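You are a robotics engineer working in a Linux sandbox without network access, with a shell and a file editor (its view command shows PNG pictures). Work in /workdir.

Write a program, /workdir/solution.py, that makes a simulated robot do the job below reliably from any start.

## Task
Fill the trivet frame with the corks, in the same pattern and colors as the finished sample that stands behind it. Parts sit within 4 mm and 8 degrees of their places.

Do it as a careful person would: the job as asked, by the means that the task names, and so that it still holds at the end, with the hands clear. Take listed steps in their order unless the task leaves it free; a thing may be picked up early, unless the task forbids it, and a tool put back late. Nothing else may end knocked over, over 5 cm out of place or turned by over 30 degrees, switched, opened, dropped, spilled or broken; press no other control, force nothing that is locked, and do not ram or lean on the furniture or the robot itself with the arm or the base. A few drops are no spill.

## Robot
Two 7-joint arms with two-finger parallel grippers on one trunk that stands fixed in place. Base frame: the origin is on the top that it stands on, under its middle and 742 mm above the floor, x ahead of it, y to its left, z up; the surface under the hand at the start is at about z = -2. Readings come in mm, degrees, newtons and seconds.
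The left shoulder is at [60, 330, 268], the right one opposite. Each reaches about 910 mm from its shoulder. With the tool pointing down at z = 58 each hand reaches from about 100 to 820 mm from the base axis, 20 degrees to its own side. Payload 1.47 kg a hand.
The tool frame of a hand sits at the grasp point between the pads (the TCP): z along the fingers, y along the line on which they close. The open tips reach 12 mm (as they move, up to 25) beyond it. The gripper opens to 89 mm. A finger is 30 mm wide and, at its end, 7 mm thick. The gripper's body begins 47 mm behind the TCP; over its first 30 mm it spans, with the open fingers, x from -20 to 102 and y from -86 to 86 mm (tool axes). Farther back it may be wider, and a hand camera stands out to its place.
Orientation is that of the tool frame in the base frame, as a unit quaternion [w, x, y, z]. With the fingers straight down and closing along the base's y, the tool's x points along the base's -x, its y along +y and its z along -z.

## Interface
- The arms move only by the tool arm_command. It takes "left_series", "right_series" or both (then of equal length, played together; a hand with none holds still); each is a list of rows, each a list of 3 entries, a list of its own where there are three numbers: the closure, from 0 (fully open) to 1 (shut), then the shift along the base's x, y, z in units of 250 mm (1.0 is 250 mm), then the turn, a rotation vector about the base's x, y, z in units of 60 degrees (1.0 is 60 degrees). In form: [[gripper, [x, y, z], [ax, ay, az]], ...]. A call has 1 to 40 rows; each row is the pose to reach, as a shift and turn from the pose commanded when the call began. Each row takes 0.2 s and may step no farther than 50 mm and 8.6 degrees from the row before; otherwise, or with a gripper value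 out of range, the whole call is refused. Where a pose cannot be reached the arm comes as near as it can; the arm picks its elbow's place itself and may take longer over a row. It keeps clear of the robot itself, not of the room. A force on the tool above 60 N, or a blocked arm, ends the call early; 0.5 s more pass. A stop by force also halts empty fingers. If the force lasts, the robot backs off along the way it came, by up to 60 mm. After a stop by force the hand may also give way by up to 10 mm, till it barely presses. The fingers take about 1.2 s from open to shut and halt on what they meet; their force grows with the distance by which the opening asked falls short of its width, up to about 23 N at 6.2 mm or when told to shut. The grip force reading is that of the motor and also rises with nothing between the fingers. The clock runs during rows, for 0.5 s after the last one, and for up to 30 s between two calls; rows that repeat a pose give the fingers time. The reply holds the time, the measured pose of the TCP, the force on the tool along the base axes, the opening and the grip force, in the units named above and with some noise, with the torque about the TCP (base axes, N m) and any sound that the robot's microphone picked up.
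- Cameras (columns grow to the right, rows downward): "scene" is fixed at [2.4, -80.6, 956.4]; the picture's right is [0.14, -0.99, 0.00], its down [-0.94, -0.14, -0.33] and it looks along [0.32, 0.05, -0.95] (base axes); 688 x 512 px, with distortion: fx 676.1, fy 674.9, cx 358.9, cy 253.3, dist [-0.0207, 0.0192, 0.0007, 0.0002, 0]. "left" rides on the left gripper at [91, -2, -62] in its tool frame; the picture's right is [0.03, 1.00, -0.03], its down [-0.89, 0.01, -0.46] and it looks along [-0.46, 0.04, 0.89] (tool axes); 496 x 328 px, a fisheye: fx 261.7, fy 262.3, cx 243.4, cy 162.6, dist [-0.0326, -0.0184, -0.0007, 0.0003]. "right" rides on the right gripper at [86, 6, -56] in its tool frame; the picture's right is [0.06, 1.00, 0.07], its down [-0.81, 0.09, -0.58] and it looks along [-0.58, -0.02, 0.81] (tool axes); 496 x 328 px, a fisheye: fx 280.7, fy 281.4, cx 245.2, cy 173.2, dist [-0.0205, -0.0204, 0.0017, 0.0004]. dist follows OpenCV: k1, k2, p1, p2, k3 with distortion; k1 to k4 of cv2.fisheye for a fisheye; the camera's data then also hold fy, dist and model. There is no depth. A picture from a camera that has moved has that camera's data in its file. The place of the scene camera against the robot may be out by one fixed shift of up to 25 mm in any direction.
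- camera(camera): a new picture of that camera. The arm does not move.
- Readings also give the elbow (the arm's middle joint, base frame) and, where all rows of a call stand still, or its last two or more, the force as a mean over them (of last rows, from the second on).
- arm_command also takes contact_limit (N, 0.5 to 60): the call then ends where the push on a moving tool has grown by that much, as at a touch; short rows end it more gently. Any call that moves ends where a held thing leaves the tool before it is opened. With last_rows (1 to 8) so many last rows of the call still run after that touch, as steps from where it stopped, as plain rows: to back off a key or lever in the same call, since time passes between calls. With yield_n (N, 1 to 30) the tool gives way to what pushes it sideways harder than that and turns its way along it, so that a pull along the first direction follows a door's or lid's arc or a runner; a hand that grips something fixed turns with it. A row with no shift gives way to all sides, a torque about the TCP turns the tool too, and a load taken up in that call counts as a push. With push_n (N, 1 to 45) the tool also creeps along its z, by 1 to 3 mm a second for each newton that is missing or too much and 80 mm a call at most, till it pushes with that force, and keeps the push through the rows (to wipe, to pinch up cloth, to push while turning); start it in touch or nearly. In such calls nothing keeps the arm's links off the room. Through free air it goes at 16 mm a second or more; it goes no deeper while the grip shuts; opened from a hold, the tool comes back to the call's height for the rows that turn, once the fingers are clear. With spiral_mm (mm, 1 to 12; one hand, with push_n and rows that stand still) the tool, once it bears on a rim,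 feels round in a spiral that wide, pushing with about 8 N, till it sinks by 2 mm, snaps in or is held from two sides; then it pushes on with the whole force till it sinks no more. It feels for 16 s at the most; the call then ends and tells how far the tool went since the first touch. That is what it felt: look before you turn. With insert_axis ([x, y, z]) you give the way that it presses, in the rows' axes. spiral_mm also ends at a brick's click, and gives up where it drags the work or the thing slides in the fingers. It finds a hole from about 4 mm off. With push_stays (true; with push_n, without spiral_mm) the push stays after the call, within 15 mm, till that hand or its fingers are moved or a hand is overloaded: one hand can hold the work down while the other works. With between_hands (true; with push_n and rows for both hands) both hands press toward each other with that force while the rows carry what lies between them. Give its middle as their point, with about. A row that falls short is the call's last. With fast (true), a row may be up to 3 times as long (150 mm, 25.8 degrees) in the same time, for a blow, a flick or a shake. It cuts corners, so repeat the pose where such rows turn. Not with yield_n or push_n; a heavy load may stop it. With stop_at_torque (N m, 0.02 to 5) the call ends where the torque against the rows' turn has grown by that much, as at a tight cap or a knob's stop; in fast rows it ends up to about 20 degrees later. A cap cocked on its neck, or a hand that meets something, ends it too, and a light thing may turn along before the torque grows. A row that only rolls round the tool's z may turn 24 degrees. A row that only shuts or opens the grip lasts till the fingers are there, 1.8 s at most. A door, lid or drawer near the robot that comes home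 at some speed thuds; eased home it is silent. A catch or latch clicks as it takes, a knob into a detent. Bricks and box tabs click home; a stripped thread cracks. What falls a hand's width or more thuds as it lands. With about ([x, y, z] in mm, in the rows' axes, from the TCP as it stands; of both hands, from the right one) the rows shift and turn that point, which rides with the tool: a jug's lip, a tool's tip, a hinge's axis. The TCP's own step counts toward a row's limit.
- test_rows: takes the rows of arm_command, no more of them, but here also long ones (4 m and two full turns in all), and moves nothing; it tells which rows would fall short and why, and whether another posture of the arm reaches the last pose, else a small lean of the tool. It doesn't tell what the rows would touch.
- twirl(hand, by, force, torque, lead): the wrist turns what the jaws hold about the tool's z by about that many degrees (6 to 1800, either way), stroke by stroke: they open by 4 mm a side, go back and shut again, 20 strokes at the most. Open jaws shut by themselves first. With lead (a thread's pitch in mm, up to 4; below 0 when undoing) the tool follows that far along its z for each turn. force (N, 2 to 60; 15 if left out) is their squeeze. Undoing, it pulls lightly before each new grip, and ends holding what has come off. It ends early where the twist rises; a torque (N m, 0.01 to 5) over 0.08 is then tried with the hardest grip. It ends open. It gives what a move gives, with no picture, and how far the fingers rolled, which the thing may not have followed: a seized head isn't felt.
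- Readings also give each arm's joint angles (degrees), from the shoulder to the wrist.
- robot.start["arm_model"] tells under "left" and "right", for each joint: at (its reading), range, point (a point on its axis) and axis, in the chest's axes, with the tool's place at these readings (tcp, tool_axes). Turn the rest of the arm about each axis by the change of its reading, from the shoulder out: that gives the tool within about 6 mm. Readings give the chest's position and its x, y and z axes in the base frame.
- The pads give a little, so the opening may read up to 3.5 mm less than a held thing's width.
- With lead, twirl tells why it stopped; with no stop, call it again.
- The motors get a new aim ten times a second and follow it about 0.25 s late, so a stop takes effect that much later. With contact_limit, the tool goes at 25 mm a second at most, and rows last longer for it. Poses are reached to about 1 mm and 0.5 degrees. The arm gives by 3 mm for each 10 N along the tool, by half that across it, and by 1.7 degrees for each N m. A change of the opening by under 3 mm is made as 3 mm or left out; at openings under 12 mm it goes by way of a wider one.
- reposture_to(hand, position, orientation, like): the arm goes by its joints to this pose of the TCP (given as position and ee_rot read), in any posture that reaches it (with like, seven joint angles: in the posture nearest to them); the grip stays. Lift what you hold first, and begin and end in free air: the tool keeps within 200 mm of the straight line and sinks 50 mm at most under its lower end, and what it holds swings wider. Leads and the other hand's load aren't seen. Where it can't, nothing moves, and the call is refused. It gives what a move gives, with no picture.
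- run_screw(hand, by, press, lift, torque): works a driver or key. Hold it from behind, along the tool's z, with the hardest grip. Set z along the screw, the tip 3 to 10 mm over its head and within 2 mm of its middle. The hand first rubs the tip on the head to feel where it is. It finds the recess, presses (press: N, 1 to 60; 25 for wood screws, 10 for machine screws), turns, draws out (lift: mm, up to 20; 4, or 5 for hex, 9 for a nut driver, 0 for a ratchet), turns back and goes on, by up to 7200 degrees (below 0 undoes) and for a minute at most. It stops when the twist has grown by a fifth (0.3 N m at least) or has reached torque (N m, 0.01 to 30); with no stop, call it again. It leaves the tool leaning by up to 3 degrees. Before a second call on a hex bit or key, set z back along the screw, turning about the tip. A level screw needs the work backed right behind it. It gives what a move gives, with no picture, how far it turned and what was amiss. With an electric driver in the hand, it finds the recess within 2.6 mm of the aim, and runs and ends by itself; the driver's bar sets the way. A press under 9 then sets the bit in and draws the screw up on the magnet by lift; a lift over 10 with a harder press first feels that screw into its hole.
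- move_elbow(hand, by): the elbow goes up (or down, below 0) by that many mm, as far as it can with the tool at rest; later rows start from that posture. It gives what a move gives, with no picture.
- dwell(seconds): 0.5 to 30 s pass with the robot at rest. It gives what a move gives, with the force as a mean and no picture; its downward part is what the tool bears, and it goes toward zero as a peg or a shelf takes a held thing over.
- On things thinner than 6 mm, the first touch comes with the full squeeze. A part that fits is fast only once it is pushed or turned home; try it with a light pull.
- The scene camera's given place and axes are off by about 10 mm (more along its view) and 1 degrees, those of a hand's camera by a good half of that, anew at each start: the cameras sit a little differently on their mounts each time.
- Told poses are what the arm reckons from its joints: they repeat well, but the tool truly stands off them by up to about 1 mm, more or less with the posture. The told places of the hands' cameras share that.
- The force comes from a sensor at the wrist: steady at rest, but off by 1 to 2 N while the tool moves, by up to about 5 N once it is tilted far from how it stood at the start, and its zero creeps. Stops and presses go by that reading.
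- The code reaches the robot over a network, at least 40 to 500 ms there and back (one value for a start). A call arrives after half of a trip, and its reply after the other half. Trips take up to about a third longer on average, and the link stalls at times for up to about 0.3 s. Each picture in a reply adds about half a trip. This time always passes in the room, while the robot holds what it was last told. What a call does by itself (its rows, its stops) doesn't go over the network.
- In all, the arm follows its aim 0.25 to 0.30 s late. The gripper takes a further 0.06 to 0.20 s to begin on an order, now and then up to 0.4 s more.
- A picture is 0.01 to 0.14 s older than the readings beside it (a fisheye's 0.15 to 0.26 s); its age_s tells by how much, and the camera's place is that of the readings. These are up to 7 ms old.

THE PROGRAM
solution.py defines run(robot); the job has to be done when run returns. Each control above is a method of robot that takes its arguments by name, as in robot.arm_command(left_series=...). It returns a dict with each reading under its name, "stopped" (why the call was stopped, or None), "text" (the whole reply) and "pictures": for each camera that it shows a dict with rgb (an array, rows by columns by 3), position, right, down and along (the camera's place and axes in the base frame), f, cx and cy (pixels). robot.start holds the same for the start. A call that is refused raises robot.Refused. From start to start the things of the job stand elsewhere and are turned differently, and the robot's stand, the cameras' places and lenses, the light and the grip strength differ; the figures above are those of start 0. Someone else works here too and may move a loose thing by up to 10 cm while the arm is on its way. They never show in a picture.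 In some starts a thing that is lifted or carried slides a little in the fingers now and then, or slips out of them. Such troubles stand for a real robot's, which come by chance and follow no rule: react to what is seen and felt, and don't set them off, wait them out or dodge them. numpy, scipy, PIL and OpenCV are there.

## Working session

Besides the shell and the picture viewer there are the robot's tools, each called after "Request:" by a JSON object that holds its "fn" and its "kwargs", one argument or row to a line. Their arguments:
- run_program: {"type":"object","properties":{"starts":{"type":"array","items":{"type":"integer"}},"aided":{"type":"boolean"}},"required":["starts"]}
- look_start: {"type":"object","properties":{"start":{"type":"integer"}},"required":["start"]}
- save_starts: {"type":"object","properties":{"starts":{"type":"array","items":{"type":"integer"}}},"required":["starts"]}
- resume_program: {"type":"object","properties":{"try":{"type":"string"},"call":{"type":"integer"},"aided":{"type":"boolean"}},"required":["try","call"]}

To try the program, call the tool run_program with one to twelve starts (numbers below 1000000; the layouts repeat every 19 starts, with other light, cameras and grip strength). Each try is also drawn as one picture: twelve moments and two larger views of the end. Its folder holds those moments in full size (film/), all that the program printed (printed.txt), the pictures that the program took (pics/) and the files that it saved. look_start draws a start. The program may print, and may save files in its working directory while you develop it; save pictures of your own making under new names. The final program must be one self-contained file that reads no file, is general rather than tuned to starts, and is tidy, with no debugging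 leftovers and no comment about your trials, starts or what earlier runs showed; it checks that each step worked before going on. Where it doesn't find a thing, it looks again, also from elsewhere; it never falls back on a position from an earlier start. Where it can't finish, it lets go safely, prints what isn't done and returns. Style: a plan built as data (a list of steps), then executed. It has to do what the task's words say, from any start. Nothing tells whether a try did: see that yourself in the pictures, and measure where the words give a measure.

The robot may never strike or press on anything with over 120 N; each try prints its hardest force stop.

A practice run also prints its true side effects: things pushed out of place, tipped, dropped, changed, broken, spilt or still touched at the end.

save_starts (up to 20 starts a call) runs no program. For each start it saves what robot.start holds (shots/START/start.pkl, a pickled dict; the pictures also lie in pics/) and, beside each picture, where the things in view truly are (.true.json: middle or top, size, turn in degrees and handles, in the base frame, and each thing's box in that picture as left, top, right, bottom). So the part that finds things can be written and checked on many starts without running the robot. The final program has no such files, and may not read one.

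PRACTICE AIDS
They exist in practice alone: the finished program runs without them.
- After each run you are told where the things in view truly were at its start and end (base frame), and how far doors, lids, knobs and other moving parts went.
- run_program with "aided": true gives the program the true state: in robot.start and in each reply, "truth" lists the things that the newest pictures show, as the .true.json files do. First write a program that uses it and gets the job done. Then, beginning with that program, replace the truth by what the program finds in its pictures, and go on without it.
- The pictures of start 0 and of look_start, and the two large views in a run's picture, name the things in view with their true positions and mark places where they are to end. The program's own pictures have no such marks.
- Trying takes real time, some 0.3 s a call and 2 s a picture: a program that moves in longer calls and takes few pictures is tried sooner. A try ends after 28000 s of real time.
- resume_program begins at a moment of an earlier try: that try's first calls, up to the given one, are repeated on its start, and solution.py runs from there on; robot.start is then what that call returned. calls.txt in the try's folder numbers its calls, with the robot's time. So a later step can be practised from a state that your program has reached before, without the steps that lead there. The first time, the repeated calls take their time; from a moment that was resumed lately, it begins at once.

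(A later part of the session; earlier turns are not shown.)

```bash
cd /workdir && wc -l dev/src/*.py && cat dev/build.sh && cat dev/src/a_base.py dev/src/b_arm.py
```

```text
  119 dev/src/a_base.py
  189 dev/src/b_arm.py
  124 dev/src/c_view.py
  116 dev/src/d_cork.py
  161 dev/src/e_frame.py
   76 dev/src/f_sample.py
  179 dev/src/g_cell.py
  285 dev/src/h_look.py
  245 dev/src/i_hand.py
  161 dev/src/j_job.py
 1655 total
#!/bin/sh
cd /workdir; cat dev/src/*.py "$@" > solution.py; python -m pyflakes solution.py 2>/dev/null; python -c "import ast;ast.parse(open('/workdir/solution.py').read())"
"""Fill the trivet frame with corks in the pattern of the finished sample.

Lengths are in mm and angles in degrees, in the robot's base frame unless said otherwise.
Each cork is pinched by the upper part of its flat ends, so that the fingers stay above the
cell's walls while it is lowered between them.
"""
import itertools
import time
from collections import Counter, namedtuple
from contextlib import contextmanager
from dataclasses import dataclass, replace
from functools import cached_property, lru_cache

import cv2
import numpy as np
from scipy import ndimage
from scipy.optimize import least_squares
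from scipy.spatial.distance import cdist
from scipy.spatial.transform import Rotation

# Proportions of the kit; their common scale is measured on the frame.
CORK_LENGTH, CORK_RADIUS, RING_OFFSET = 45.0, 11.0, 16.8
CELL, PITCH, FRAME_HALF = 46.3, 49.3, 84.45
FLOOR_HEIGHT, DIVIDER_HEIGHT, RIM_HEIGHT = 12.3, 9.0, 12.2
INNER_HALF = PITCH + CELL / 2
CELLS = list(itertools.product((-1, 0, 1), repeat=2))

X, Y, Z = np.eye(3)
FLAT = X + Y
Pose = namedtuple("Pose", "position rotation")


class Setback(Exception):
    """A move or a look did not give what was expected; another way may still work."""


# ---------------------------------------------------------------- geometry

def turn(vector):
    """The rotation matrix of a rotation vector."""
    return cv2.Rodrigues(np.radians(np.asarray(vector, float)))[0]


def turn_between(start, end):
    return Rotation.from_matrix(end @ start.T).as_rotvec(degrees=True)


def unit(vectors):
    return vectors / (np.linalg.norm(vectors, axis=-1, keepdims=True) + 1e-12)


def distance(a, b):
    return float(np.linalg.norm(a - b))


def heading(vector):
    return float(np.degrees(np.arctan2(vector[1], vector[0])))


def angle_between(axis, other):
    """The angle between two lines."""
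    return float(np.degrees(np.arccos(min(1.0, abs(axis @ other)))))


def wrap(angle, period=360.0):
    return (angle + period / 2) % period - period / 2


def lattice(xs, ys, zs=0.0):
    """All points with these coordinates, indexed by x, y and (if there are several) z."""
    points = np.stack(np.meshgrid(xs, ys, zs, indexing="ij"), axis=-1).astype(float)
    return points[:, :, 0] if np.isscalar(zs) else points


def pointing_down(yaw, lean=0.0):
    """Fingers down with the camera on the side of yaw, then leant about the closing line."""
    return turn(yaw * Z) @ np.diag([1.0, -1.0, -1.0]) @ turn(lean * Y)


def placed(pose, points):
    return np.asarray(points, float) @ pose.rotation.T + pose.position


def seen_from(pose, points):
    return (points - pose.position) @ pose.rotation


def shifted(pose, shift):
    return Pose(pose.position + shift, pose.rotation)


def backed(pose, by):
    return shifted(pose, -by * pose.rotation[:, 2])


def apart(a, b):
    """How unlike two poses are, a degree counting as a millimetre."""
    return distance(a.position, b.position) + float(np.linalg.norm(turn_between(a.rotation, b.rotation)))


def line(start, end, step=30.0):
    """The poses on the straight way from start (left out) to end."""
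    shift, spin = end.position - start.position, turn_between(start.rotation, end.rotation)
    count = int(np.ceil(max(np.linalg.norm(shift) / step, np.linalg.norm(spin) / 8.0, 1.0)))
    return [Pose(start.position + part * shift, turn(part * spin) @ start.rotation)
            for part in np.arange(1, count + 1) / count]


def robust_fit(misses, start, stiffness, spread, rounds=3):
    """Gauss-Newton that discounts misses beyond spread; stiffness ties each value to zero."""
    values = np.array(start, float)
    for _ in range(rounds):
        miss = misses(values)
        slope = np.array([misses(values + 0.01 * step) - miss for step in np.eye(len(values))]) / 0.01
        weighted = slope / (1 + (miss / spread) ** 2)
        values -= np.linalg.solve(weighted @ slope.T + np.diag(stiffness), weighted @ miss + stiffness * values)
    return values


# ---------------------------------------------------------------- arms

FULL_OPENING = 88.8
FINGER_PARTS = [(15, 7, 0), (9, 12, 7), (10, 24, 36)]  # half width, thickness, distance from the tip
LOWEST_ELBOW = 375.0
FARTHEST_BACK, FARTHEST_OUT = -45.0, 105.0  # of the upper arm and the elbow: walls may stand close by
DIRECTIONS = np.array([turn(yaw * Z) @ X for yaw in range(0, 360, 15)])


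def tip_reach(opening):
    """How far the fingertips stand beyond the TCP; they swing on an arc."""
    return float(np.interp(opening, [0, 22, 44, 60, 75, 89], [24.3, 25.0, 23.7, 21.1, 17.2, 12.3]))


def hand_outline(opening):
    """Points on the knuckles, body, camera and wrist, in the tool frame."""
    half = opening / 2
    side = [(0, half + 22, -20), (0, 86, -55), (38, 50, -65), (-38, 50, -65),
            (75, 20, -60), (102, 20, -47), (125, 20, -78), (40, 40, -250), (-40, 40, -250)]
    return np.vstack([side, np.multiply(side, (1, -1, 1))])


def finger_clearance(pose, narrow, wide, points):
    """How far these points stay from the fingers while they move between two openings."""
    local = seen_from(pose, points)
    across, along, beyond = np.abs(local[:, 0]), np.abs(local[:, 1]), local[:, 2] - tip_reach(narrow)
    gaps = [np.max([across - width, narrow / 2 - along, along - wide / 2 - thickness, beyond + start], axis=0)
            for width, thickness, start in FINGER_PARTS]
    return float(np.min(gaps, initial=20.0))


class Arm:
    """One arm: its kinematics, the pose last asked of it and its latest readings."""

    def __init__(self, robot, side, fence):
        self.robot, self.side, self.fence = robot, side, fence
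        model, chest = robot.start["arm_model"][side], np.array(robot.start["chest position"])
        self.model_joints, self.limits = np.array(model["at"]), np.array(model["range"])
        self.limits[1, 0] = FARTHEST_BACK
        self.pivots, self.axes = np.array(model["point"]) + chest, np.array(model["axis"])
        self.model_pose = Pose(np.array(model["tcp"]) + chest, np.array(model["tool_axes"]).T)
        self.shoulder = self.pivots[0]
        self.mount, self.gains = np.zeros(6), np.ones(3)
        self.opening = FULL_OPENING
        self.read(robot.start)
        self.aim = self.pose

    def read(self, reply):
        rotation = Rotation.from_quat(reply[f"{self.side}_ee_rot"], scalar_first=True).as_matrix()
        self.pose = Pose(np.array(reply[f"{self.side}_position"]), rotation)
        self.joints = np.array(reply[f"{self.side}_joint angles"])
        self.width = reply[f"{self.side}_width"]

    def forward(self, joints):
        """The tool's pose, its Jacobian and the elbow's place at these joint angles."""
        rotation, shift, pivots, axes = np.eye(3), np.zeros(3), [], []
        for pivot, axis, angle in zip(self.pivots, self.axes, joints - self.model_joints):
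            pivots.append(rotation @ pivot + shift)
            axes.append(rotation @ axis)
            rotation = rotation @ turn(axis * angle)
            shift = pivots[-1] - rotation @ pivot
        pose = Pose(rotation @ self.model_pose.position + shift, rotation @ self.model_pose.rotation)
        axes = np.array(axes)
        jacobian = np.hstack([np.radians(np.cross(axes, pose.position - pivots)), 4 * axes]).T
        return pose, jacobian, pivots[3]

    def miss(self, joints, goal):
        pose = self.forward(joints)[0]
        return np.r_[pose.position - goal.position, 4 * turn_between(goal.rotation, pose.rotation)]

    def elbow_room(self, joints):
        """How much farther the elbow may go down or outward."""
        pose, _, elbow = self.forward(joints)
        free = np.max([DIRECTIONS @ self.shoulder + FARTHEST_OUT, DIRECTIONS @ pose.position, self.fence + 30], axis=0)
        outward = DIRECTIONS[:, 1] * np.sign(self.shoulder[1]) > 0.8
        return min(elbow[2] - LOWEST_ELBOW, *(free - DIRECTIONS @ elbow)[outward])

    def posture(self, goal):
        """Elbow-up joint angles for a pose, well inside the joints' ranges, or None."""
        sense, bearing = np.sign(self.axes[0, 2]), heading(goal.position - self.shoulder)
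        roll = sense * wrap(bearing - heading(goal.rotation[:, 0]))
        natural = np.array([sense * bearing, -10, 0, 140, 0, 40, roll])
        pull = np.array([6, 2, 20, 2, 10, 2, 10]) * 1e-3
        margin = np.array([20, 7, 20, 8, 20, 20, 15])
        low, high = self.limits[:, 0] + margin, self.limits[:, 1] - margin
        joints = least_squares(lambda q: np.r_[self.miss(q, goal), pull * (q - natural)],
                               np.clip(natural, low + 1, high - 1),
                               lambda q: np.vstack([self.forward(q)[1], np.diag(pull)]),
                               bounds=(low, high), max_nfev=40, ftol=1e-3).x
        easy = joints[3] > 35 and abs(joints[4]) < 40 and joints[5] > 14 and self.elbow_room(joints) > 0
        return joints if easy and np.linalg.norm(self.miss(joints, goal)) < 1 else None

    def follow(self, joints, path):
        """The joint angles after following a path with the least joint motion, or None at a limit."""
        def room(joints):
            return min(self.elbow_room(joints) + 20, *(4 * (joints - self.limits.T) * [[1], [-1]] - 8).ravel())

        least = min(0.0, room(joints) - 2)
        for goal in path:
            for _ in range(3):
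                jacobian, miss = self.forward(joints)[1], self.miss(joints, goal)
                step = -np.linalg.pinv(jacobian) @ miss
                if abs(joints[6] + step[6]) > max(abs(joints[6]), self.limits[6, 1] - 15):
                    step = np.r_[-np.linalg.pinv(jacobian[:, :6]) @ miss, 0.0]
                joints = joints + step
            if room(joints) < least or np.linalg.norm(self.miss(joints, goal)) > 1:
                return None
        return joints

    def arc(self, first, last, lag=1):
        """The poses between two postures; with lag over 1 the wrist rolls late, under 1 early."""
        parts = np.linspace(0, 1, 3 + int(np.max(np.abs(last - first) / (3, 3, 7, 3, 7, 7, 7))))[1:-1]
        return [self.forward(first + (last - first) * part ** np.array([1, 1, 1, 1, 1, 1, lag]))[0] for part in parts]

    def can_go(self, start, end):
        joints = self.posture(start)
        return joints is not None and self.follow(joints, line(start, end)) is not None

    def command(self, path, **options):
        """Send one call's rows; tells why it was stopped, if it was."""
        closure = float(np.clip(1 - self.opening / FULL_OPENING, 0, 1))
        rows = [[closure, ((pose.position - self.aim.position) / 250).tolist(),
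                 (turn_between(self.aim.rotation, pose.rotation) / 60).tolist()] for pose in path]
        return self.call(self.robot.arm_command, **{f"{self.side}_series": rows}, **options)

    def call(self, control, **arguments):
        try:
            reply = control(**arguments)
        except self.robot.Refused as refusal:
            raise Setback(f"the {self.side} arm: {refusal}") from refusal
        self.read(reply)
        return reply["stopped"]

    def play(self, path, guard=None):
        """Follow a path row by row. True if it ran to its end, False if it was stopped."""
        while path:
            part = list(itertools.takewhile(
                lambda pose: np.linalg.norm(turn_between(self.aim.rotation, pose.rotation)) < 160, path[:40]))
            stopped = self.command(part, **({"contact_limit": guard} if guard else {}))
            way, path, self.aim = [self.aim] + part, path[len(part):], part[-1]
            if stopped:
                passed = [pose for a, b in zip(way, way[1:]) for pose in [a] + line(a, b, 0.2)]
                self.aim = min(passed, key=lambda pose: distance(pose.position, self.pose.position))
                if "measured" in stopped or not self.is_at_aim():
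                    self.aim = self.pose
                return False
            if not self.is_at_aim():
                self.aim = self.pose
                raise Setback(f"the {self.side} arm fell short of its aim")
        return True

    def is_at_aim(self):
        return (distance(self.aim.position, self.pose.position) < 3
                and np.linalg.norm(turn_between(self.aim.rotation, self.pose.rotation)) < 2)

    def move(self, goal, step=20.0, guard=None):
        """Go straight to a pose; with guard, stop at a touch of that force."""
        if self.follow(self.joints, line(self.aim, goal)) is None:
            raise Setback(f"the {self.side} arm cannot go straight there")
        return self.play(line(self.aim, goal, step), guard)

    def wipe(self, goal, force):
        """Go slowly to a pose while pressing on what lies under the fingertips, then come off it."""
        self.command([self.aim] * 3 + line(self.aim, goal, 1.5), push_n=force)
        self.command(line(self.aim, backed(self.aim, 15), 5.0))
        self.aim = self.pose

    def swing(self, goal, joints):
        """Go to a pose by the joints, ending in this posture."""
        orientation = Rotation.from_matrix(goal.rotation).as_quat(scalar_first=True)
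        self.call(self.robot.reposture_to, hand=self.side, position=goal.position.tolist(),
                  orientation=orientation.tolist(), like=joints.tolist())
        self.aim = goal
        if not self.is_at_aim():
            self.aim = self.pose
        return self.aim is goal

    def set_fingers(self, opening):
        if opening != self.opening:
            self.opening = opening
            self.play([self.aim])

    def look(self):
        """A picture from the hand's camera, taken once the arm has come to rest."""
        time.sleep(0.3)
        picture = self.robot.camera(camera=self.side)["pictures"][self.side]
        return View(picture, self.mount, self.pose, self.width, self.gains)
```

```bash
cd /workdir && cat dev/src/g_cell.py dev/src/h_look.py
```

```text
# ---------------------------------------------------------------- moving about the table

PARK_HEIGHT = 520.0
TALLEST_THING = 325.0
OVER_THE_KIT = 37.0
LEEWAY = 70.0
MAST = np.array([55.0, 0.0, 0.0])
WORKSPACE = lattice([150, 460], [-350, 350])


def extent(points):
    """How far these points reach in each of the level directions."""
    return np.max(points.reshape(-1, 3) @ DIRECTIONS.T, axis=0, initial=-np.inf)


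class Bench:
    """What is known of the table, and how the arms get about over it."""

    def __init__(self, robot):
        self.fence = np.full(len(DIRECTIONS), -1000.0)  # encloses the ground on which nothing tall stands
        self.room = extent(WORKSPACE)  # encloses the ground on which no wall stands
        self.arms = [Arm(robot, side, self.fence) for side in ("left", "right")]
        self.out = list(self.arms)
        self.frame = self.sample = self.grip = None
        self.table, self.surveys = 0.0, 0
        self.slots, self.filled, self.tries = [], set(), Counter()
        self.loose, self.vacated, self.failures = [], [], []

    @contextmanager
    def attempt(self, pose):
        """Remember the pose if what is done there fails, so that another is preferred next time."""
        try:
            yield
        except Setback:
            self.failures.append(pose)
            raise

    def failures_near(self, place):
        return sum(distance(pose.position[:2], place[:2]) < 20 for pose in self.failures)

    def open_slots(self):
        return [slot for slot in self.slots if slot not in self.filled]

    def strays(self):
        """The corks that lie in or on the frame without being in a slot, the highest first."""
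        return sorted((cork for cork in self.loose if self.frame.covers(cork.position)),
                      key=lambda cork: -cork.position[2])

    def fence_in(self, points):
        np.maximum(self.fence, extent(points), out=self.fence)
        np.maximum(self.room, self.fence, out=self.room)

    def beyond_fence(self, place):
        return max(0.0, np.max(extent(place) - self.fence))

    def arms_for(self, place):
        """The arms, first the one that has this place most nearly at an easy distance."""
        return sorted(self.arms, key=lambda arm: abs(distance(place[:2], arm.shoulder[:2]) - 350) - 150 * (arm in self.out))

    def obstacles(self, near, but=None):
        """Points on the corks and on the frame around a place."""
        corks = [cork for cork in [*self.loose, *map(self.frame.cork_in, self.filled)]
                 if cork is not but and distance(cork.position, near) < 80]
        ground = near + lattice(np.arange(-45, 45, 1.5), np.arange(-45, 45, 1.5)).reshape(-1, 3)
        ground[:, 2] = self.frame.top(ground)
        return np.vstack([ground[ground[:, 2] > self.frame.position[2]], *[cork.surface() for cork in corks]])

    def skyline(self, points):
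        """The height of the tall things under these points."""
        top = np.full(points.shape[:-1], self.table + OVER_THE_KIT)
        for foot, radius, height in [(MAST, 80, 130), (0 * MAST, 60, 900)] + [(arm.shoulder, 70, 350) for arm in self.arms]:
            top[np.linalg.norm((points - foot)[..., :2], axis=-1) < radius] = height
        if self.sample:
            return np.maximum(top, self.sample.top(points, 12.0))
        if self.frame:
            return np.maximum(top, np.where(points[..., 0] > self.frame.position[0] + 130, 200.0, top))
        return top

    def body_headroom(self, pose, opening):
        points = placed(pose, hand_outline(opening))
        return float(np.min(points[:, 2] - self.skyline(points)))

    def headroom(self, pose, opening):
        """How far the hand, with its cork if it holds one, stays over everything below it."""
        reach = tip_reach(opening) + 18.0 * bool(self.grip)
        tips = placed(pose, lattice([-15, 15], [-opening / 2 - 7, opening / 2 + 7], reach))
        highest = max([cork.position[2] + 15 for cork in self.loose], default=self.table)
        return min(self.body_headroom(pose, opening), np.min(tips[..., 2] - np.maximum(self.skyline(tips), highest)))

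    def overhang(self, pose, opening):
        """For each direction, how far the hand sticks out to where something may stand in its way."""
        points = placed(pose, np.vstack([hand_outline(opening), tip_reach(opening) * Z]))
        low = points[points[:, 2] < self.table + TALLEST_THING]
        return np.maximum(extent(low) - self.fence, extent(points) - self.room)

    def exposure(self, pose, opening):
        return np.max(self.overhang(pose, opening))

    def way_out(self, pose, opening, height):
        """The poses from this one up to a height and, if the hand is exposed there, inward."""
        way = [pose]
        if height > pose.position[2] + 0.01:
            way += line(pose, shifted(pose, (height - pose.position[2]) * Z), 20.0)
        while self.frame and len(way) < 40 and self.exposure(way[-1], opening) > LEEWAY:
            way.append(shifted(way[-1], -15 * DIRECTIONS[np.argmax(self.overhang(way[-1], opening))]))
        return way

    def lift_clear(self, arm):
        """Raise a hand from where it starts to over everything on the table."""
        arm.play(line(arm.aim, shifted(arm.aim, max(0.0, TALLEST_THING + 45 - arm.aim.position[2]) * Z)))

    def park(self, arm):
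        """Fold an arm up, high over its own side."""
        if arm not in self.out:
            return
        side = np.sign(arm.shoulder[1])
        aside = max(side * arm.shoulder[1], side * self.frame.position[1] + 200 if self.frame else 0)
        goal = Pose(np.array([arm.shoulder[0] + 260, side * aside, PARK_HEIGHT]), pointing_down(0.0))
        self.go(arm, goal)
        self.out.remove(arm)

    def travel(self, arm, goal):
        """Take a hand to a pose, with the other arm out of its way."""
        for other in self.arms:
            if other is not arm:
                self.park(other)
        self.out = [arm]
        self.go(arm, goal)

    def go(self, arm, goal):
        """Take the lowest clear way to a pose; an exposed pose is approached slowly, by feel."""
        ends, opening = (arm.aim, goal), arm.opening
        needed = min(12.0, *[self.headroom(pose, opening) for pose in ends]) - 3
        guard = 4.5 if self.exposure(goal, opening) > LEEWAY else None

        def clear(path, allowed=np.inf):
            return all(self.headroom(pose, opening) >= needed and self.exposure(pose, opening) <= allowed
                       for pose in path)

        def require(arrived):
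            if not arrived:
                raise Setback(f"the {arm.side} arm was stopped on its way")

        straight = line(*ends, 20.0)
        if len(straight) <= 2 and clear(straight) and arm.follow(arm.joints, straight) is not None:
            return require(arm.play(straight, guard))
        for rise in (0, 20, 45, 80, 130, 200, 280):
            height = min(pose.position[2] for pose in ends) + rise
            up, down = self.way_out(arm.aim, opening, height), self.way_out(goal, opening, height)[::-1]
            start, end, up, down = up[-1], down[0], up[1:], down[1:]
            first, last = arm.follow(arm.joints, up), arm.posture(end)
            if first is None or last is None or arm.follow(last, down) is None or not clear([*up, end, *down]):
                continue
            allowed = max(LEEWAY, self.exposure(start, opening)) + 15
            for lag in (1, 3, 0.4) if self.grip else ():
                arc = [start, *arm.arc(first, last, lag), end]
                path = up + [pose for a, b in zip(arc, arc[1:]) for pose in line(a, b, 30.0)]
                if clear(arc, allowed) and arm.follow(arm.joints, path + down) is not None:
                    return require(arm.play(path) and arm.play(down, guard))
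            if clear(arm.arc(first, last), allowed):
                return require(arm.play(up) and arm.swing(end, last) and arm.play(down, guard))
        raise Setback(f"the {arm.side} arm has no clear way there")

    def look_at(self, arm, target, yaws, gap):
        """A picture of target from gap away, with the camera on the side of one of the yaws; or None."""
        sideways = unit(np.cross(Z, target - arm.shoulder))
        for yaw, lean in itertools.product(yaws, (0, 10, 20, 30, -15, -30, 40)):
            pose = backed(Pose(target, turn(lean * sideways) @ pointing_down(yaw)), gap)
            safe = self.headroom(pose, arm.opening) > 12 and self.exposure(pose, arm.opening) <= LEEWAY
            if safe and arm.posture(pose) is not None:
                try:
                    self.travel(arm, pose)
                except Setback as setback:
                    print(setback)
                    return None
                return arm.look()
        return None


# ---------------------------------------------------------------- finding things

OVERVIEW_GAP = 350.0
VIEWPOINTS = [(170, 340, 400), (80, 380, 330), (240, 300, 360)]  # beside the frame, x looking out, x looking in
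SEARCH_RANGE = 260.0
ANY_SCALE = np.arange(0.84, 1.17, 0.04)
SUPPORTED = 0.64

Patch = namedtuple("Patch", "position rotation length width fullness")


def best_frame(view, guesses, filled=(), corks=()):
    """The best supported fit to these guesses, or None."""
    fits = [fit_frame(view, guess, filled, corks) for guess in guesses]
    return max((fit for fit in fits if fit.support > SUPPORTED), key=lambda fit: fit.support, default=None)


def adopt_frame(bench, frame):
    bench.frame = replace(frame, rotation=turn(frame.yaw * Z))
    bench.fence_in(frame.at(lattice([-FRAME_HALF, FRAME_HALF], [-FRAME_HALF, FRAME_HALF])))
    np.maximum(bench.room, extent(lattice([150, 460], frame.position[1] + np.array([-220, 220]))), out=bench.room)


def find_frame(bench):
    """Look down from high up, from one place after the other, until the empty frame shows."""
    for x, y, yaw in [(400, 60, 0), (400, -100, 0), (330, 200, 0), (350, 0, 180), (400, 250, 180), (400, -250, 180)]:
        target = np.array([x, y, 0.0])
        view = bench.look_at(bench.arms_for(target)[0], target, [yaw], OVERVIEW_GAP)
        frame = view and best_frame(view, spot_frame(view, target + FLOOR_HEIGHT * Z, 280, ANY_SCALE))
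        if frame:
            return adopt_frame(bench, frame)
    raise Setback("the frame was not found")


def calibrate(bench, arm):
    """Find how a hand's camera sits, by looking at the frame from all sides and then feeling its rim."""
    for _ in range(4):
        arm.set_fingers(FULL_OPENING)
        views, sightings = [], []
        for roll, gap in [(-120, 150), (-120, 80), (0, 150), (0, 90), (120, 80), (120, 150)]:
            middle = bench.frame.position
            view = bench.look_at(arm, middle, heading(middle - arm.shoulder) + roll + np.array([0, 30, -30]), gap)
            seen = view and best_frame(view, spot_frame(view, middle, 110, ANY_SCALE))
            if seen:
                views.append(view)
                sightings.append(fit_frame(view, turned_like(seen, bench.frame.yaw), stiffness=np.zeros(6)))
                if distance(seen.position[:2], middle[:2]) > 30:
                    adopt_frame(bench, sightings[-1])
                    views, sightings = views[-1:], sightings[-1:]
        if len(views) >= 4:
            mount, frame, disagreement = solve_mount(views, sightings)
            if disagreement < 2.0 and feel_height(bench, arm, mount, frame):
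                balance_colours(arm, views, sightings)
                return face_long_rails(bench, views, sightings)
        print(f"the {arm.side} camera's sightings of the frame disagree; looking again")
    raise Setback(f"the {arm.side} camera could not be calibrated")


def feel_height(bench, arm, mount, frame):
    """Settle the one thing that looking leaves open, the camera's height, by a light touch of the rim."""
    adopt_frame(bench, frame)
    arm.set_fingers(CORK_LENGTH * frame.scale)
    touches = [Pose(frame.at((FRAME_HALF - 6) * out + RIM_HEIGHT * Z) + tip_reach(arm.opening) * Z,
                    pointing_down(heading(frame.rotation @ -out))) for out in (X, Y, -X, -Y)]
    touches = [pose for pose in touches
               if bench.body_headroom(pose, arm.opening) > 10 and arm.can_go(backed(pose, 60), pose)]
    touch = min(touches, key=lambda pose: apart(pose, arm.aim), default=None)
    if touch is None:
        return False
    bench.travel(arm, backed(touch, 60))
    if not arm.move(backed(touch, 25), guard=3.5) or arm.move(backed(touch, -25), 1.3, guard=2.0):
        return False
    error = touch.position[2] - arm.pose.position[2]
    arm.move(backed(arm.aim, 60))
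    view = arm.look()
    mount = mount - np.r_[error * Z @ view.camera.rotation, 0, 0, 0]
    frame = replace(frame, position=frame.position - error * Z)
    seen = best_frame(View(view.picture, mount, view.tool, view.opening), [frame])
    if not seen or distance(seen.position, frame.position) > 5:
        return False
    arm.mount, bench.table = mount, frame.table
    adopt_frame(bench, frame)
    return True


def balance_colours(arm, views, sightings):
    """Take out a camera's colour cast, going by the table round the frame."""
    around = (FRAME_HALF + 22) * DIRECTIONS / np.abs(DIRECTIONS).max(1, keepdims=True)
    colours = np.vstack([view.colours(frame.at(around))[view.shows(frame.at(around))]
                         for view, frame in zip(views, sightings)])
    table = np.mean(colours[warmth(colours) <= np.median(warmth(colours))], axis=0)
    arm.gains = arm.gains * np.clip(TABLE_TINT * table.mean() / table, 0.88, 1.12)


def face_long_rails(bench, views, sightings):
    """Describe the frame with its long rails along y, as those of the sample are."""
    evidence = [value for view, frame in zip(views, sightings) for value in long_rail_evidence(view, frame)]
    if abs(sum(evidence)) > 0.02 * len(evidence):
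        yaw = wrap(bench.frame.yaw + 90 * (sum(evidence) > 0), 180)
    else:
        yaw = 0.0
    adopt_frame(bench, turned_like(bench.frame, yaw))


def sight_frame(bench, view, held=()):
    """Bring the frame's place up to date from a picture. False if it does not show there."""
    guess = replace(bench.frame, position=bench.frame.position + (bench.table - bench.frame.table) * Z)
    corks = [*bench.loose, *held]
    frame = fit_frame(view, guess, bench.filled, corks, stiffness=(2, 2, 5, 100, 100, 2))
    if frame.support < 0.47 or apart(frame, guess) > 4:
        spots = spot_frame(view, guess.position, 130, [guess.scale], guess.yaw, bench.filled)
        frame = best_frame(view, [frame] + spots, bench.filled, corks)
    if frame is None or abs(frame.table - bench.table) > 0.025 * distance(view.camera.position, frame.position):
        return False
    adopt_frame(bench, frame)
    return True


def read_pattern(bench):
    """Read the colours and directions off the sample and lay out the frame's slots after them."""
    for aside, arm in itertools.product((0, 120, -120), bench.arms_for(bench.frame.position)):
        guess = bench.frame.position + (260, aside, 0)
        for short in (140, 120, 90):
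            view = bench.look_at(arm, guess * FLAT + (-short, 0, bench.table), [180, 160, 200], OVERVIEW_GAP)
            found = view and read_sample(view, bench.frame)
            if found and found.pattern:
                bench.sample = found
                bench.slots = [Slot(cell, half, *kind) for cell, kind in found.pattern.items() for half in (-1, 1)]
                return
            guess = found.position if found else guess
    raise Setback("the sample's pattern could not be read")


def note_corks(bench, view, expected=()):
    """Bring the corks beside the frame up to date; those that should show but do not become less likely."""
    def wanted(places):
        near = np.max(places @ DIRECTIONS.T - bench.fence, axis=-1) < SEARCH_RANGE
        return near & ~bench.frame.covers(places) & ~bench.sample.hides(places, view.camera.position)

    def credible(cork):
        height, astray = cork.position[2] - bench.table, bench.beyond_fence(cork.position)
        on_board = height > 14 and astray < 10
        plain_to_see = blending(view, cork) < 0.6 and (astray < 30 or cork.likeness >= CERTAIN)
        return wanted(cork.position) and height > 3 and (on_board or plain_to_see or cork.likeness > 7.2)

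    found = find_corks(view, bench.table + 16 * bench.frame.scale, bench.frame.scale, wanted)
    for cork in found:
        if cork.likeness < CERTAIN and blending(view, cork) < 0.1:
            cork.likeness = min(cork.likeness + 2.0, CERTAIN)
    found = distinct(filter(credible, found + [fit_cork([view], cork) for cork in expected]), [view])
    older = [cork for cork in bench.loose if cork not in expected]
    for cork in older:
        sight = view.camera.position - cork.position
        in_sight = np.linalg.norm(sight) < min(260, 1.4 * sight[2]) and view.shows(cork.surface(), found).all()
        cork.likeness = min(cork.likeness, CERTAIN) - 0.7 * bool(in_sight and wanted(cork.position))
    bench.loose = distinct(found + older, [view])


def flat_patches(bench, views):
    """The broad and the small patches of what lies flat and has the kit's colours, those near the frame first."""
    step = 5.0
    ground = lattice(np.arange(-40, 800, step), bench.frame.position[1] + np.arange(-620, 620, step), bench.table + 10)

    def patches(mask):
        labels, count = ndimage.label(mask)
        for label in range(1, count + 1):
            points = ground[labels == label]
            middle, sides, yaw = cv2.minAreaRect(points[:, :2].astype(np.float32))
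            length, width = max(sides) + step, min(sides) + step
            if length < 380:
                yield Patch(np.append(middle, points[0, 2]), turn((yaw + 90 * (sides[1] > sides[0])) * Z),
                            length, width, len(points) * step ** 2 / (length * width))

    shown = np.array([view.shows(ground) & ~bench.sample.hides(ground, view.camera.position) for view in views])
    coloured = np.array([kit_coloured(view.colours(ground)) for view in views]) & shown
    flat = (coloured.sum(0) > 0.7 * shown.sum(0)) & ~bench.frame.covers(ground, 12)
    broad = ndimage.binary_opening(ndimage.binary_fill_holes(flat), cv2.getStructuringElement(cv2.MORPH_ELLIPSE, (13, 13)))
    small = ndimage.binary_opening(flat & ~ndimage.binary_dilation(broad, iterations=3))
    return [sorted(patches(mask), key=lambda patch: distance(patch.position, bench.frame.position))
            for mask in (broad, small)]


def corks_missing(bench):
    """Whether the open slots need more corks of a colour than are known for certain to lie about."""
    needed = Counter(slot.stained for slot in bench.open_slots())
    return bool(needed - Counter(cork.stained for cork in bench.loose if cork.likeness >= CERTAIN))


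def survey(bench):
    """Find the loose corks: first from high up, then close by over everything flat that may hold some."""
    views, (aside, near, far) = [], VIEWPOINTS[bench.surveys % len(VIEWPOINTS)]
    bench.surveys += 1
    for arm in bench.arms_for(bench.frame.position):
        arm.set_fingers(FULL_OPENING)
        y = bench.frame.position[1] + aside * np.sign(arm.shoulder[1])
        for x, yaws in [(near, [180, 160, 200]), (far, [0])]:
            views += filter(None, [bench.look_at(arm, np.array([x, y, bench.table]), yaws, OVERVIEW_GAP)])
    if not views:
        raise Setback("neither hand could be brought over the table")
    broad, small = flat_patches(bench, views)
    boards = [patch for patch in broad if patch.width > 120 and patch.fullness > 0.8
              and distance(patch.position, bench.frame.position) < 450][:2]
    for board in boards:
        bench.fence_in(placed(board, lattice([-0.5, 0.5], [-0.5, 0.5]) * (board.length, board.width, 0)))
    for view in views:
        note_corks(bench, view)
    debug("boards", len(views), [(p.position, round(p.length), round(p.width), round(p.fullness, 2)) for p in boards], len(small))
    for board in boards:
        count = int(board.length / 100) + 1
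        for place in (np.arange(count) + 0.5) / count - 0.5:
            look_closely(bench, placed(board, place * board.length * X), heading(board.rotation[:, 0]) + 180 * (place > 0))
    for patch in small + broad:
        if corks_missing(bench) and bench.beyond_fence(patch.position) < 200:
            look_closely(bench, patch.position, heading(bench.frame.position - patch.position))
    debug("corks", Counter((c.stained, c.likeness >= CERTAIN) for c in bench.loose))


def look_closely(bench, target, yaw):
    """Note the corks at a place, seen from over it or, where that is not safe, from nearer the frame."""
    arm = min(bench.arms, key=lambda arm: distance(arm.shoulder, target))
    inward = unit((bench.frame.position - target) * FLAT)
    for short, gap in [(0, 125), (0, 200), (60, 160), (120, 200), (180, 220)]:
        yaws = heading(inward) + np.array([0, 40, -40]) if short else yaw + np.array([0, 180, 90, -90])
        view = bench.look_at(arm, target + short * inward, yaws, gap)
        if view:
            return note_corks(bench, view)


def lies_in(bench, cork, slot):
    """Whether a cork lies flat in a slot and leaves room for its partner."""
    meant = bench.frame.cork_in(slot)
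    outward = slot.half * bench.frame.rotation @ (X if slot.along_y else Y)
    along, out, up = np.array([meant.axis, outward, Z]) @ (cork.position - meant.position)
    return (cork.stained == slot.stained and angle_between(cork.axis, meant.axis) < 6
            and abs(along) < 2.5 and -2.2 < out < 3.5 and abs(up) < 3.4)


def view_frame(bench):
    """Two pictures of the whole frame from opposite sides, which also bring its place up to date."""
    for gap, swing in [(135, 0), (135, 40), (OVERVIEW_GAP, 0), (135, -40), (160, 20)]:
        middle, views, places = bench.frame.position, [], []
        arm = bench.arms_for(middle)[0]
        arm.set_fingers(FULL_OPENING)
        yaws = heading(middle - arm.shoulder) + swing + np.array([-80, 80])
        for yaw in sorted(yaws, key=lambda yaw: abs(wrap(yaw - heading(arm.aim.rotation[:, 0])))):
            view = bench.look_at(arm, middle + 12 * turn(yaw * Z) @ X, yaw + np.array([0, 25, -25]), gap)
            if view and sight_frame(bench, view):
                views.append(view)
                places.append(bench.frame.position)
        if len(views) == 2 and gap < OVERVIEW_GAP and distance(*places) < 3 and distance(places[0], middle) < 30:
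            adopt_frame(bench, replace(bench.frame, position=np.mean(places, axis=0)))
            return views
    raise Setback("the frame does not show")


def corks_in_frame(bench, views):
    """The corks in and on the frame; the higher one lies, the less is hidden and the better it has to show."""
    frame = bench.frame
    guesses = [cork for view in views for height in (14, 28)
               for cork in distinct(find_corks(view, frame.at(height * Z)[2], frame.scale, frame.covers), [view])]
    found = []
    for guess in [*map(frame.cork_in, bench.slots), *guesses]:
        showing = [view for view in views if view.shows(guess.surface()).mean() > 0.8]
        cork = fit_cork(showing or views, guess, (2.0, 2.0, 4.0, 6.0, 7.0))
        if cork.likeness > 3.0 and any(lies_in(bench, cork, slot) for slot in bench.slots):
            cork.likeness = max(cork.likeness + 1.2, LIKELY + 0.3)
        else:
            cork.likeness -= abs(cork.position[2] - frame.at(CORK_RADIUS * Z)[2]) / 20 + 1.5 * (len(showing) == 1)
        if frame.covers(cork.position) and cork.position[2] > frame.at(7 * Z)[2]:
            found.append(cork)
    return distinct(found, views)


def inspect(bench):
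    """See which slots hold their corks; whatever else lies in or on the frame counts as loose."""
    views = view_frame(bench)
    found = corks_in_frame(bench, views)
    bench.filled = {slot for slot in bench.slots if any(lies_in(bench, cork, slot) for cork in found)}
    bench.loose = [cork for cork in bench.loose if not bench.frame.covers(cork.position)]
    for view in views if bench.open_slots() else ():
        note_corks(bench, view)
    bench.loose += [cork for cork in found if not any(lies_in(bench, cork, slot) for slot in bench.filled)]
    debug("inspect", len(bench.filled), "weakest", np.array([c.likeness for c in found[-3:]]), "strays", [(seen_from(bench.frame, c.position), c.axis @ bench.frame.rotation, round(c.likeness, 1)) for c in bench.strays()], round(bench.frame.support, 2))
```

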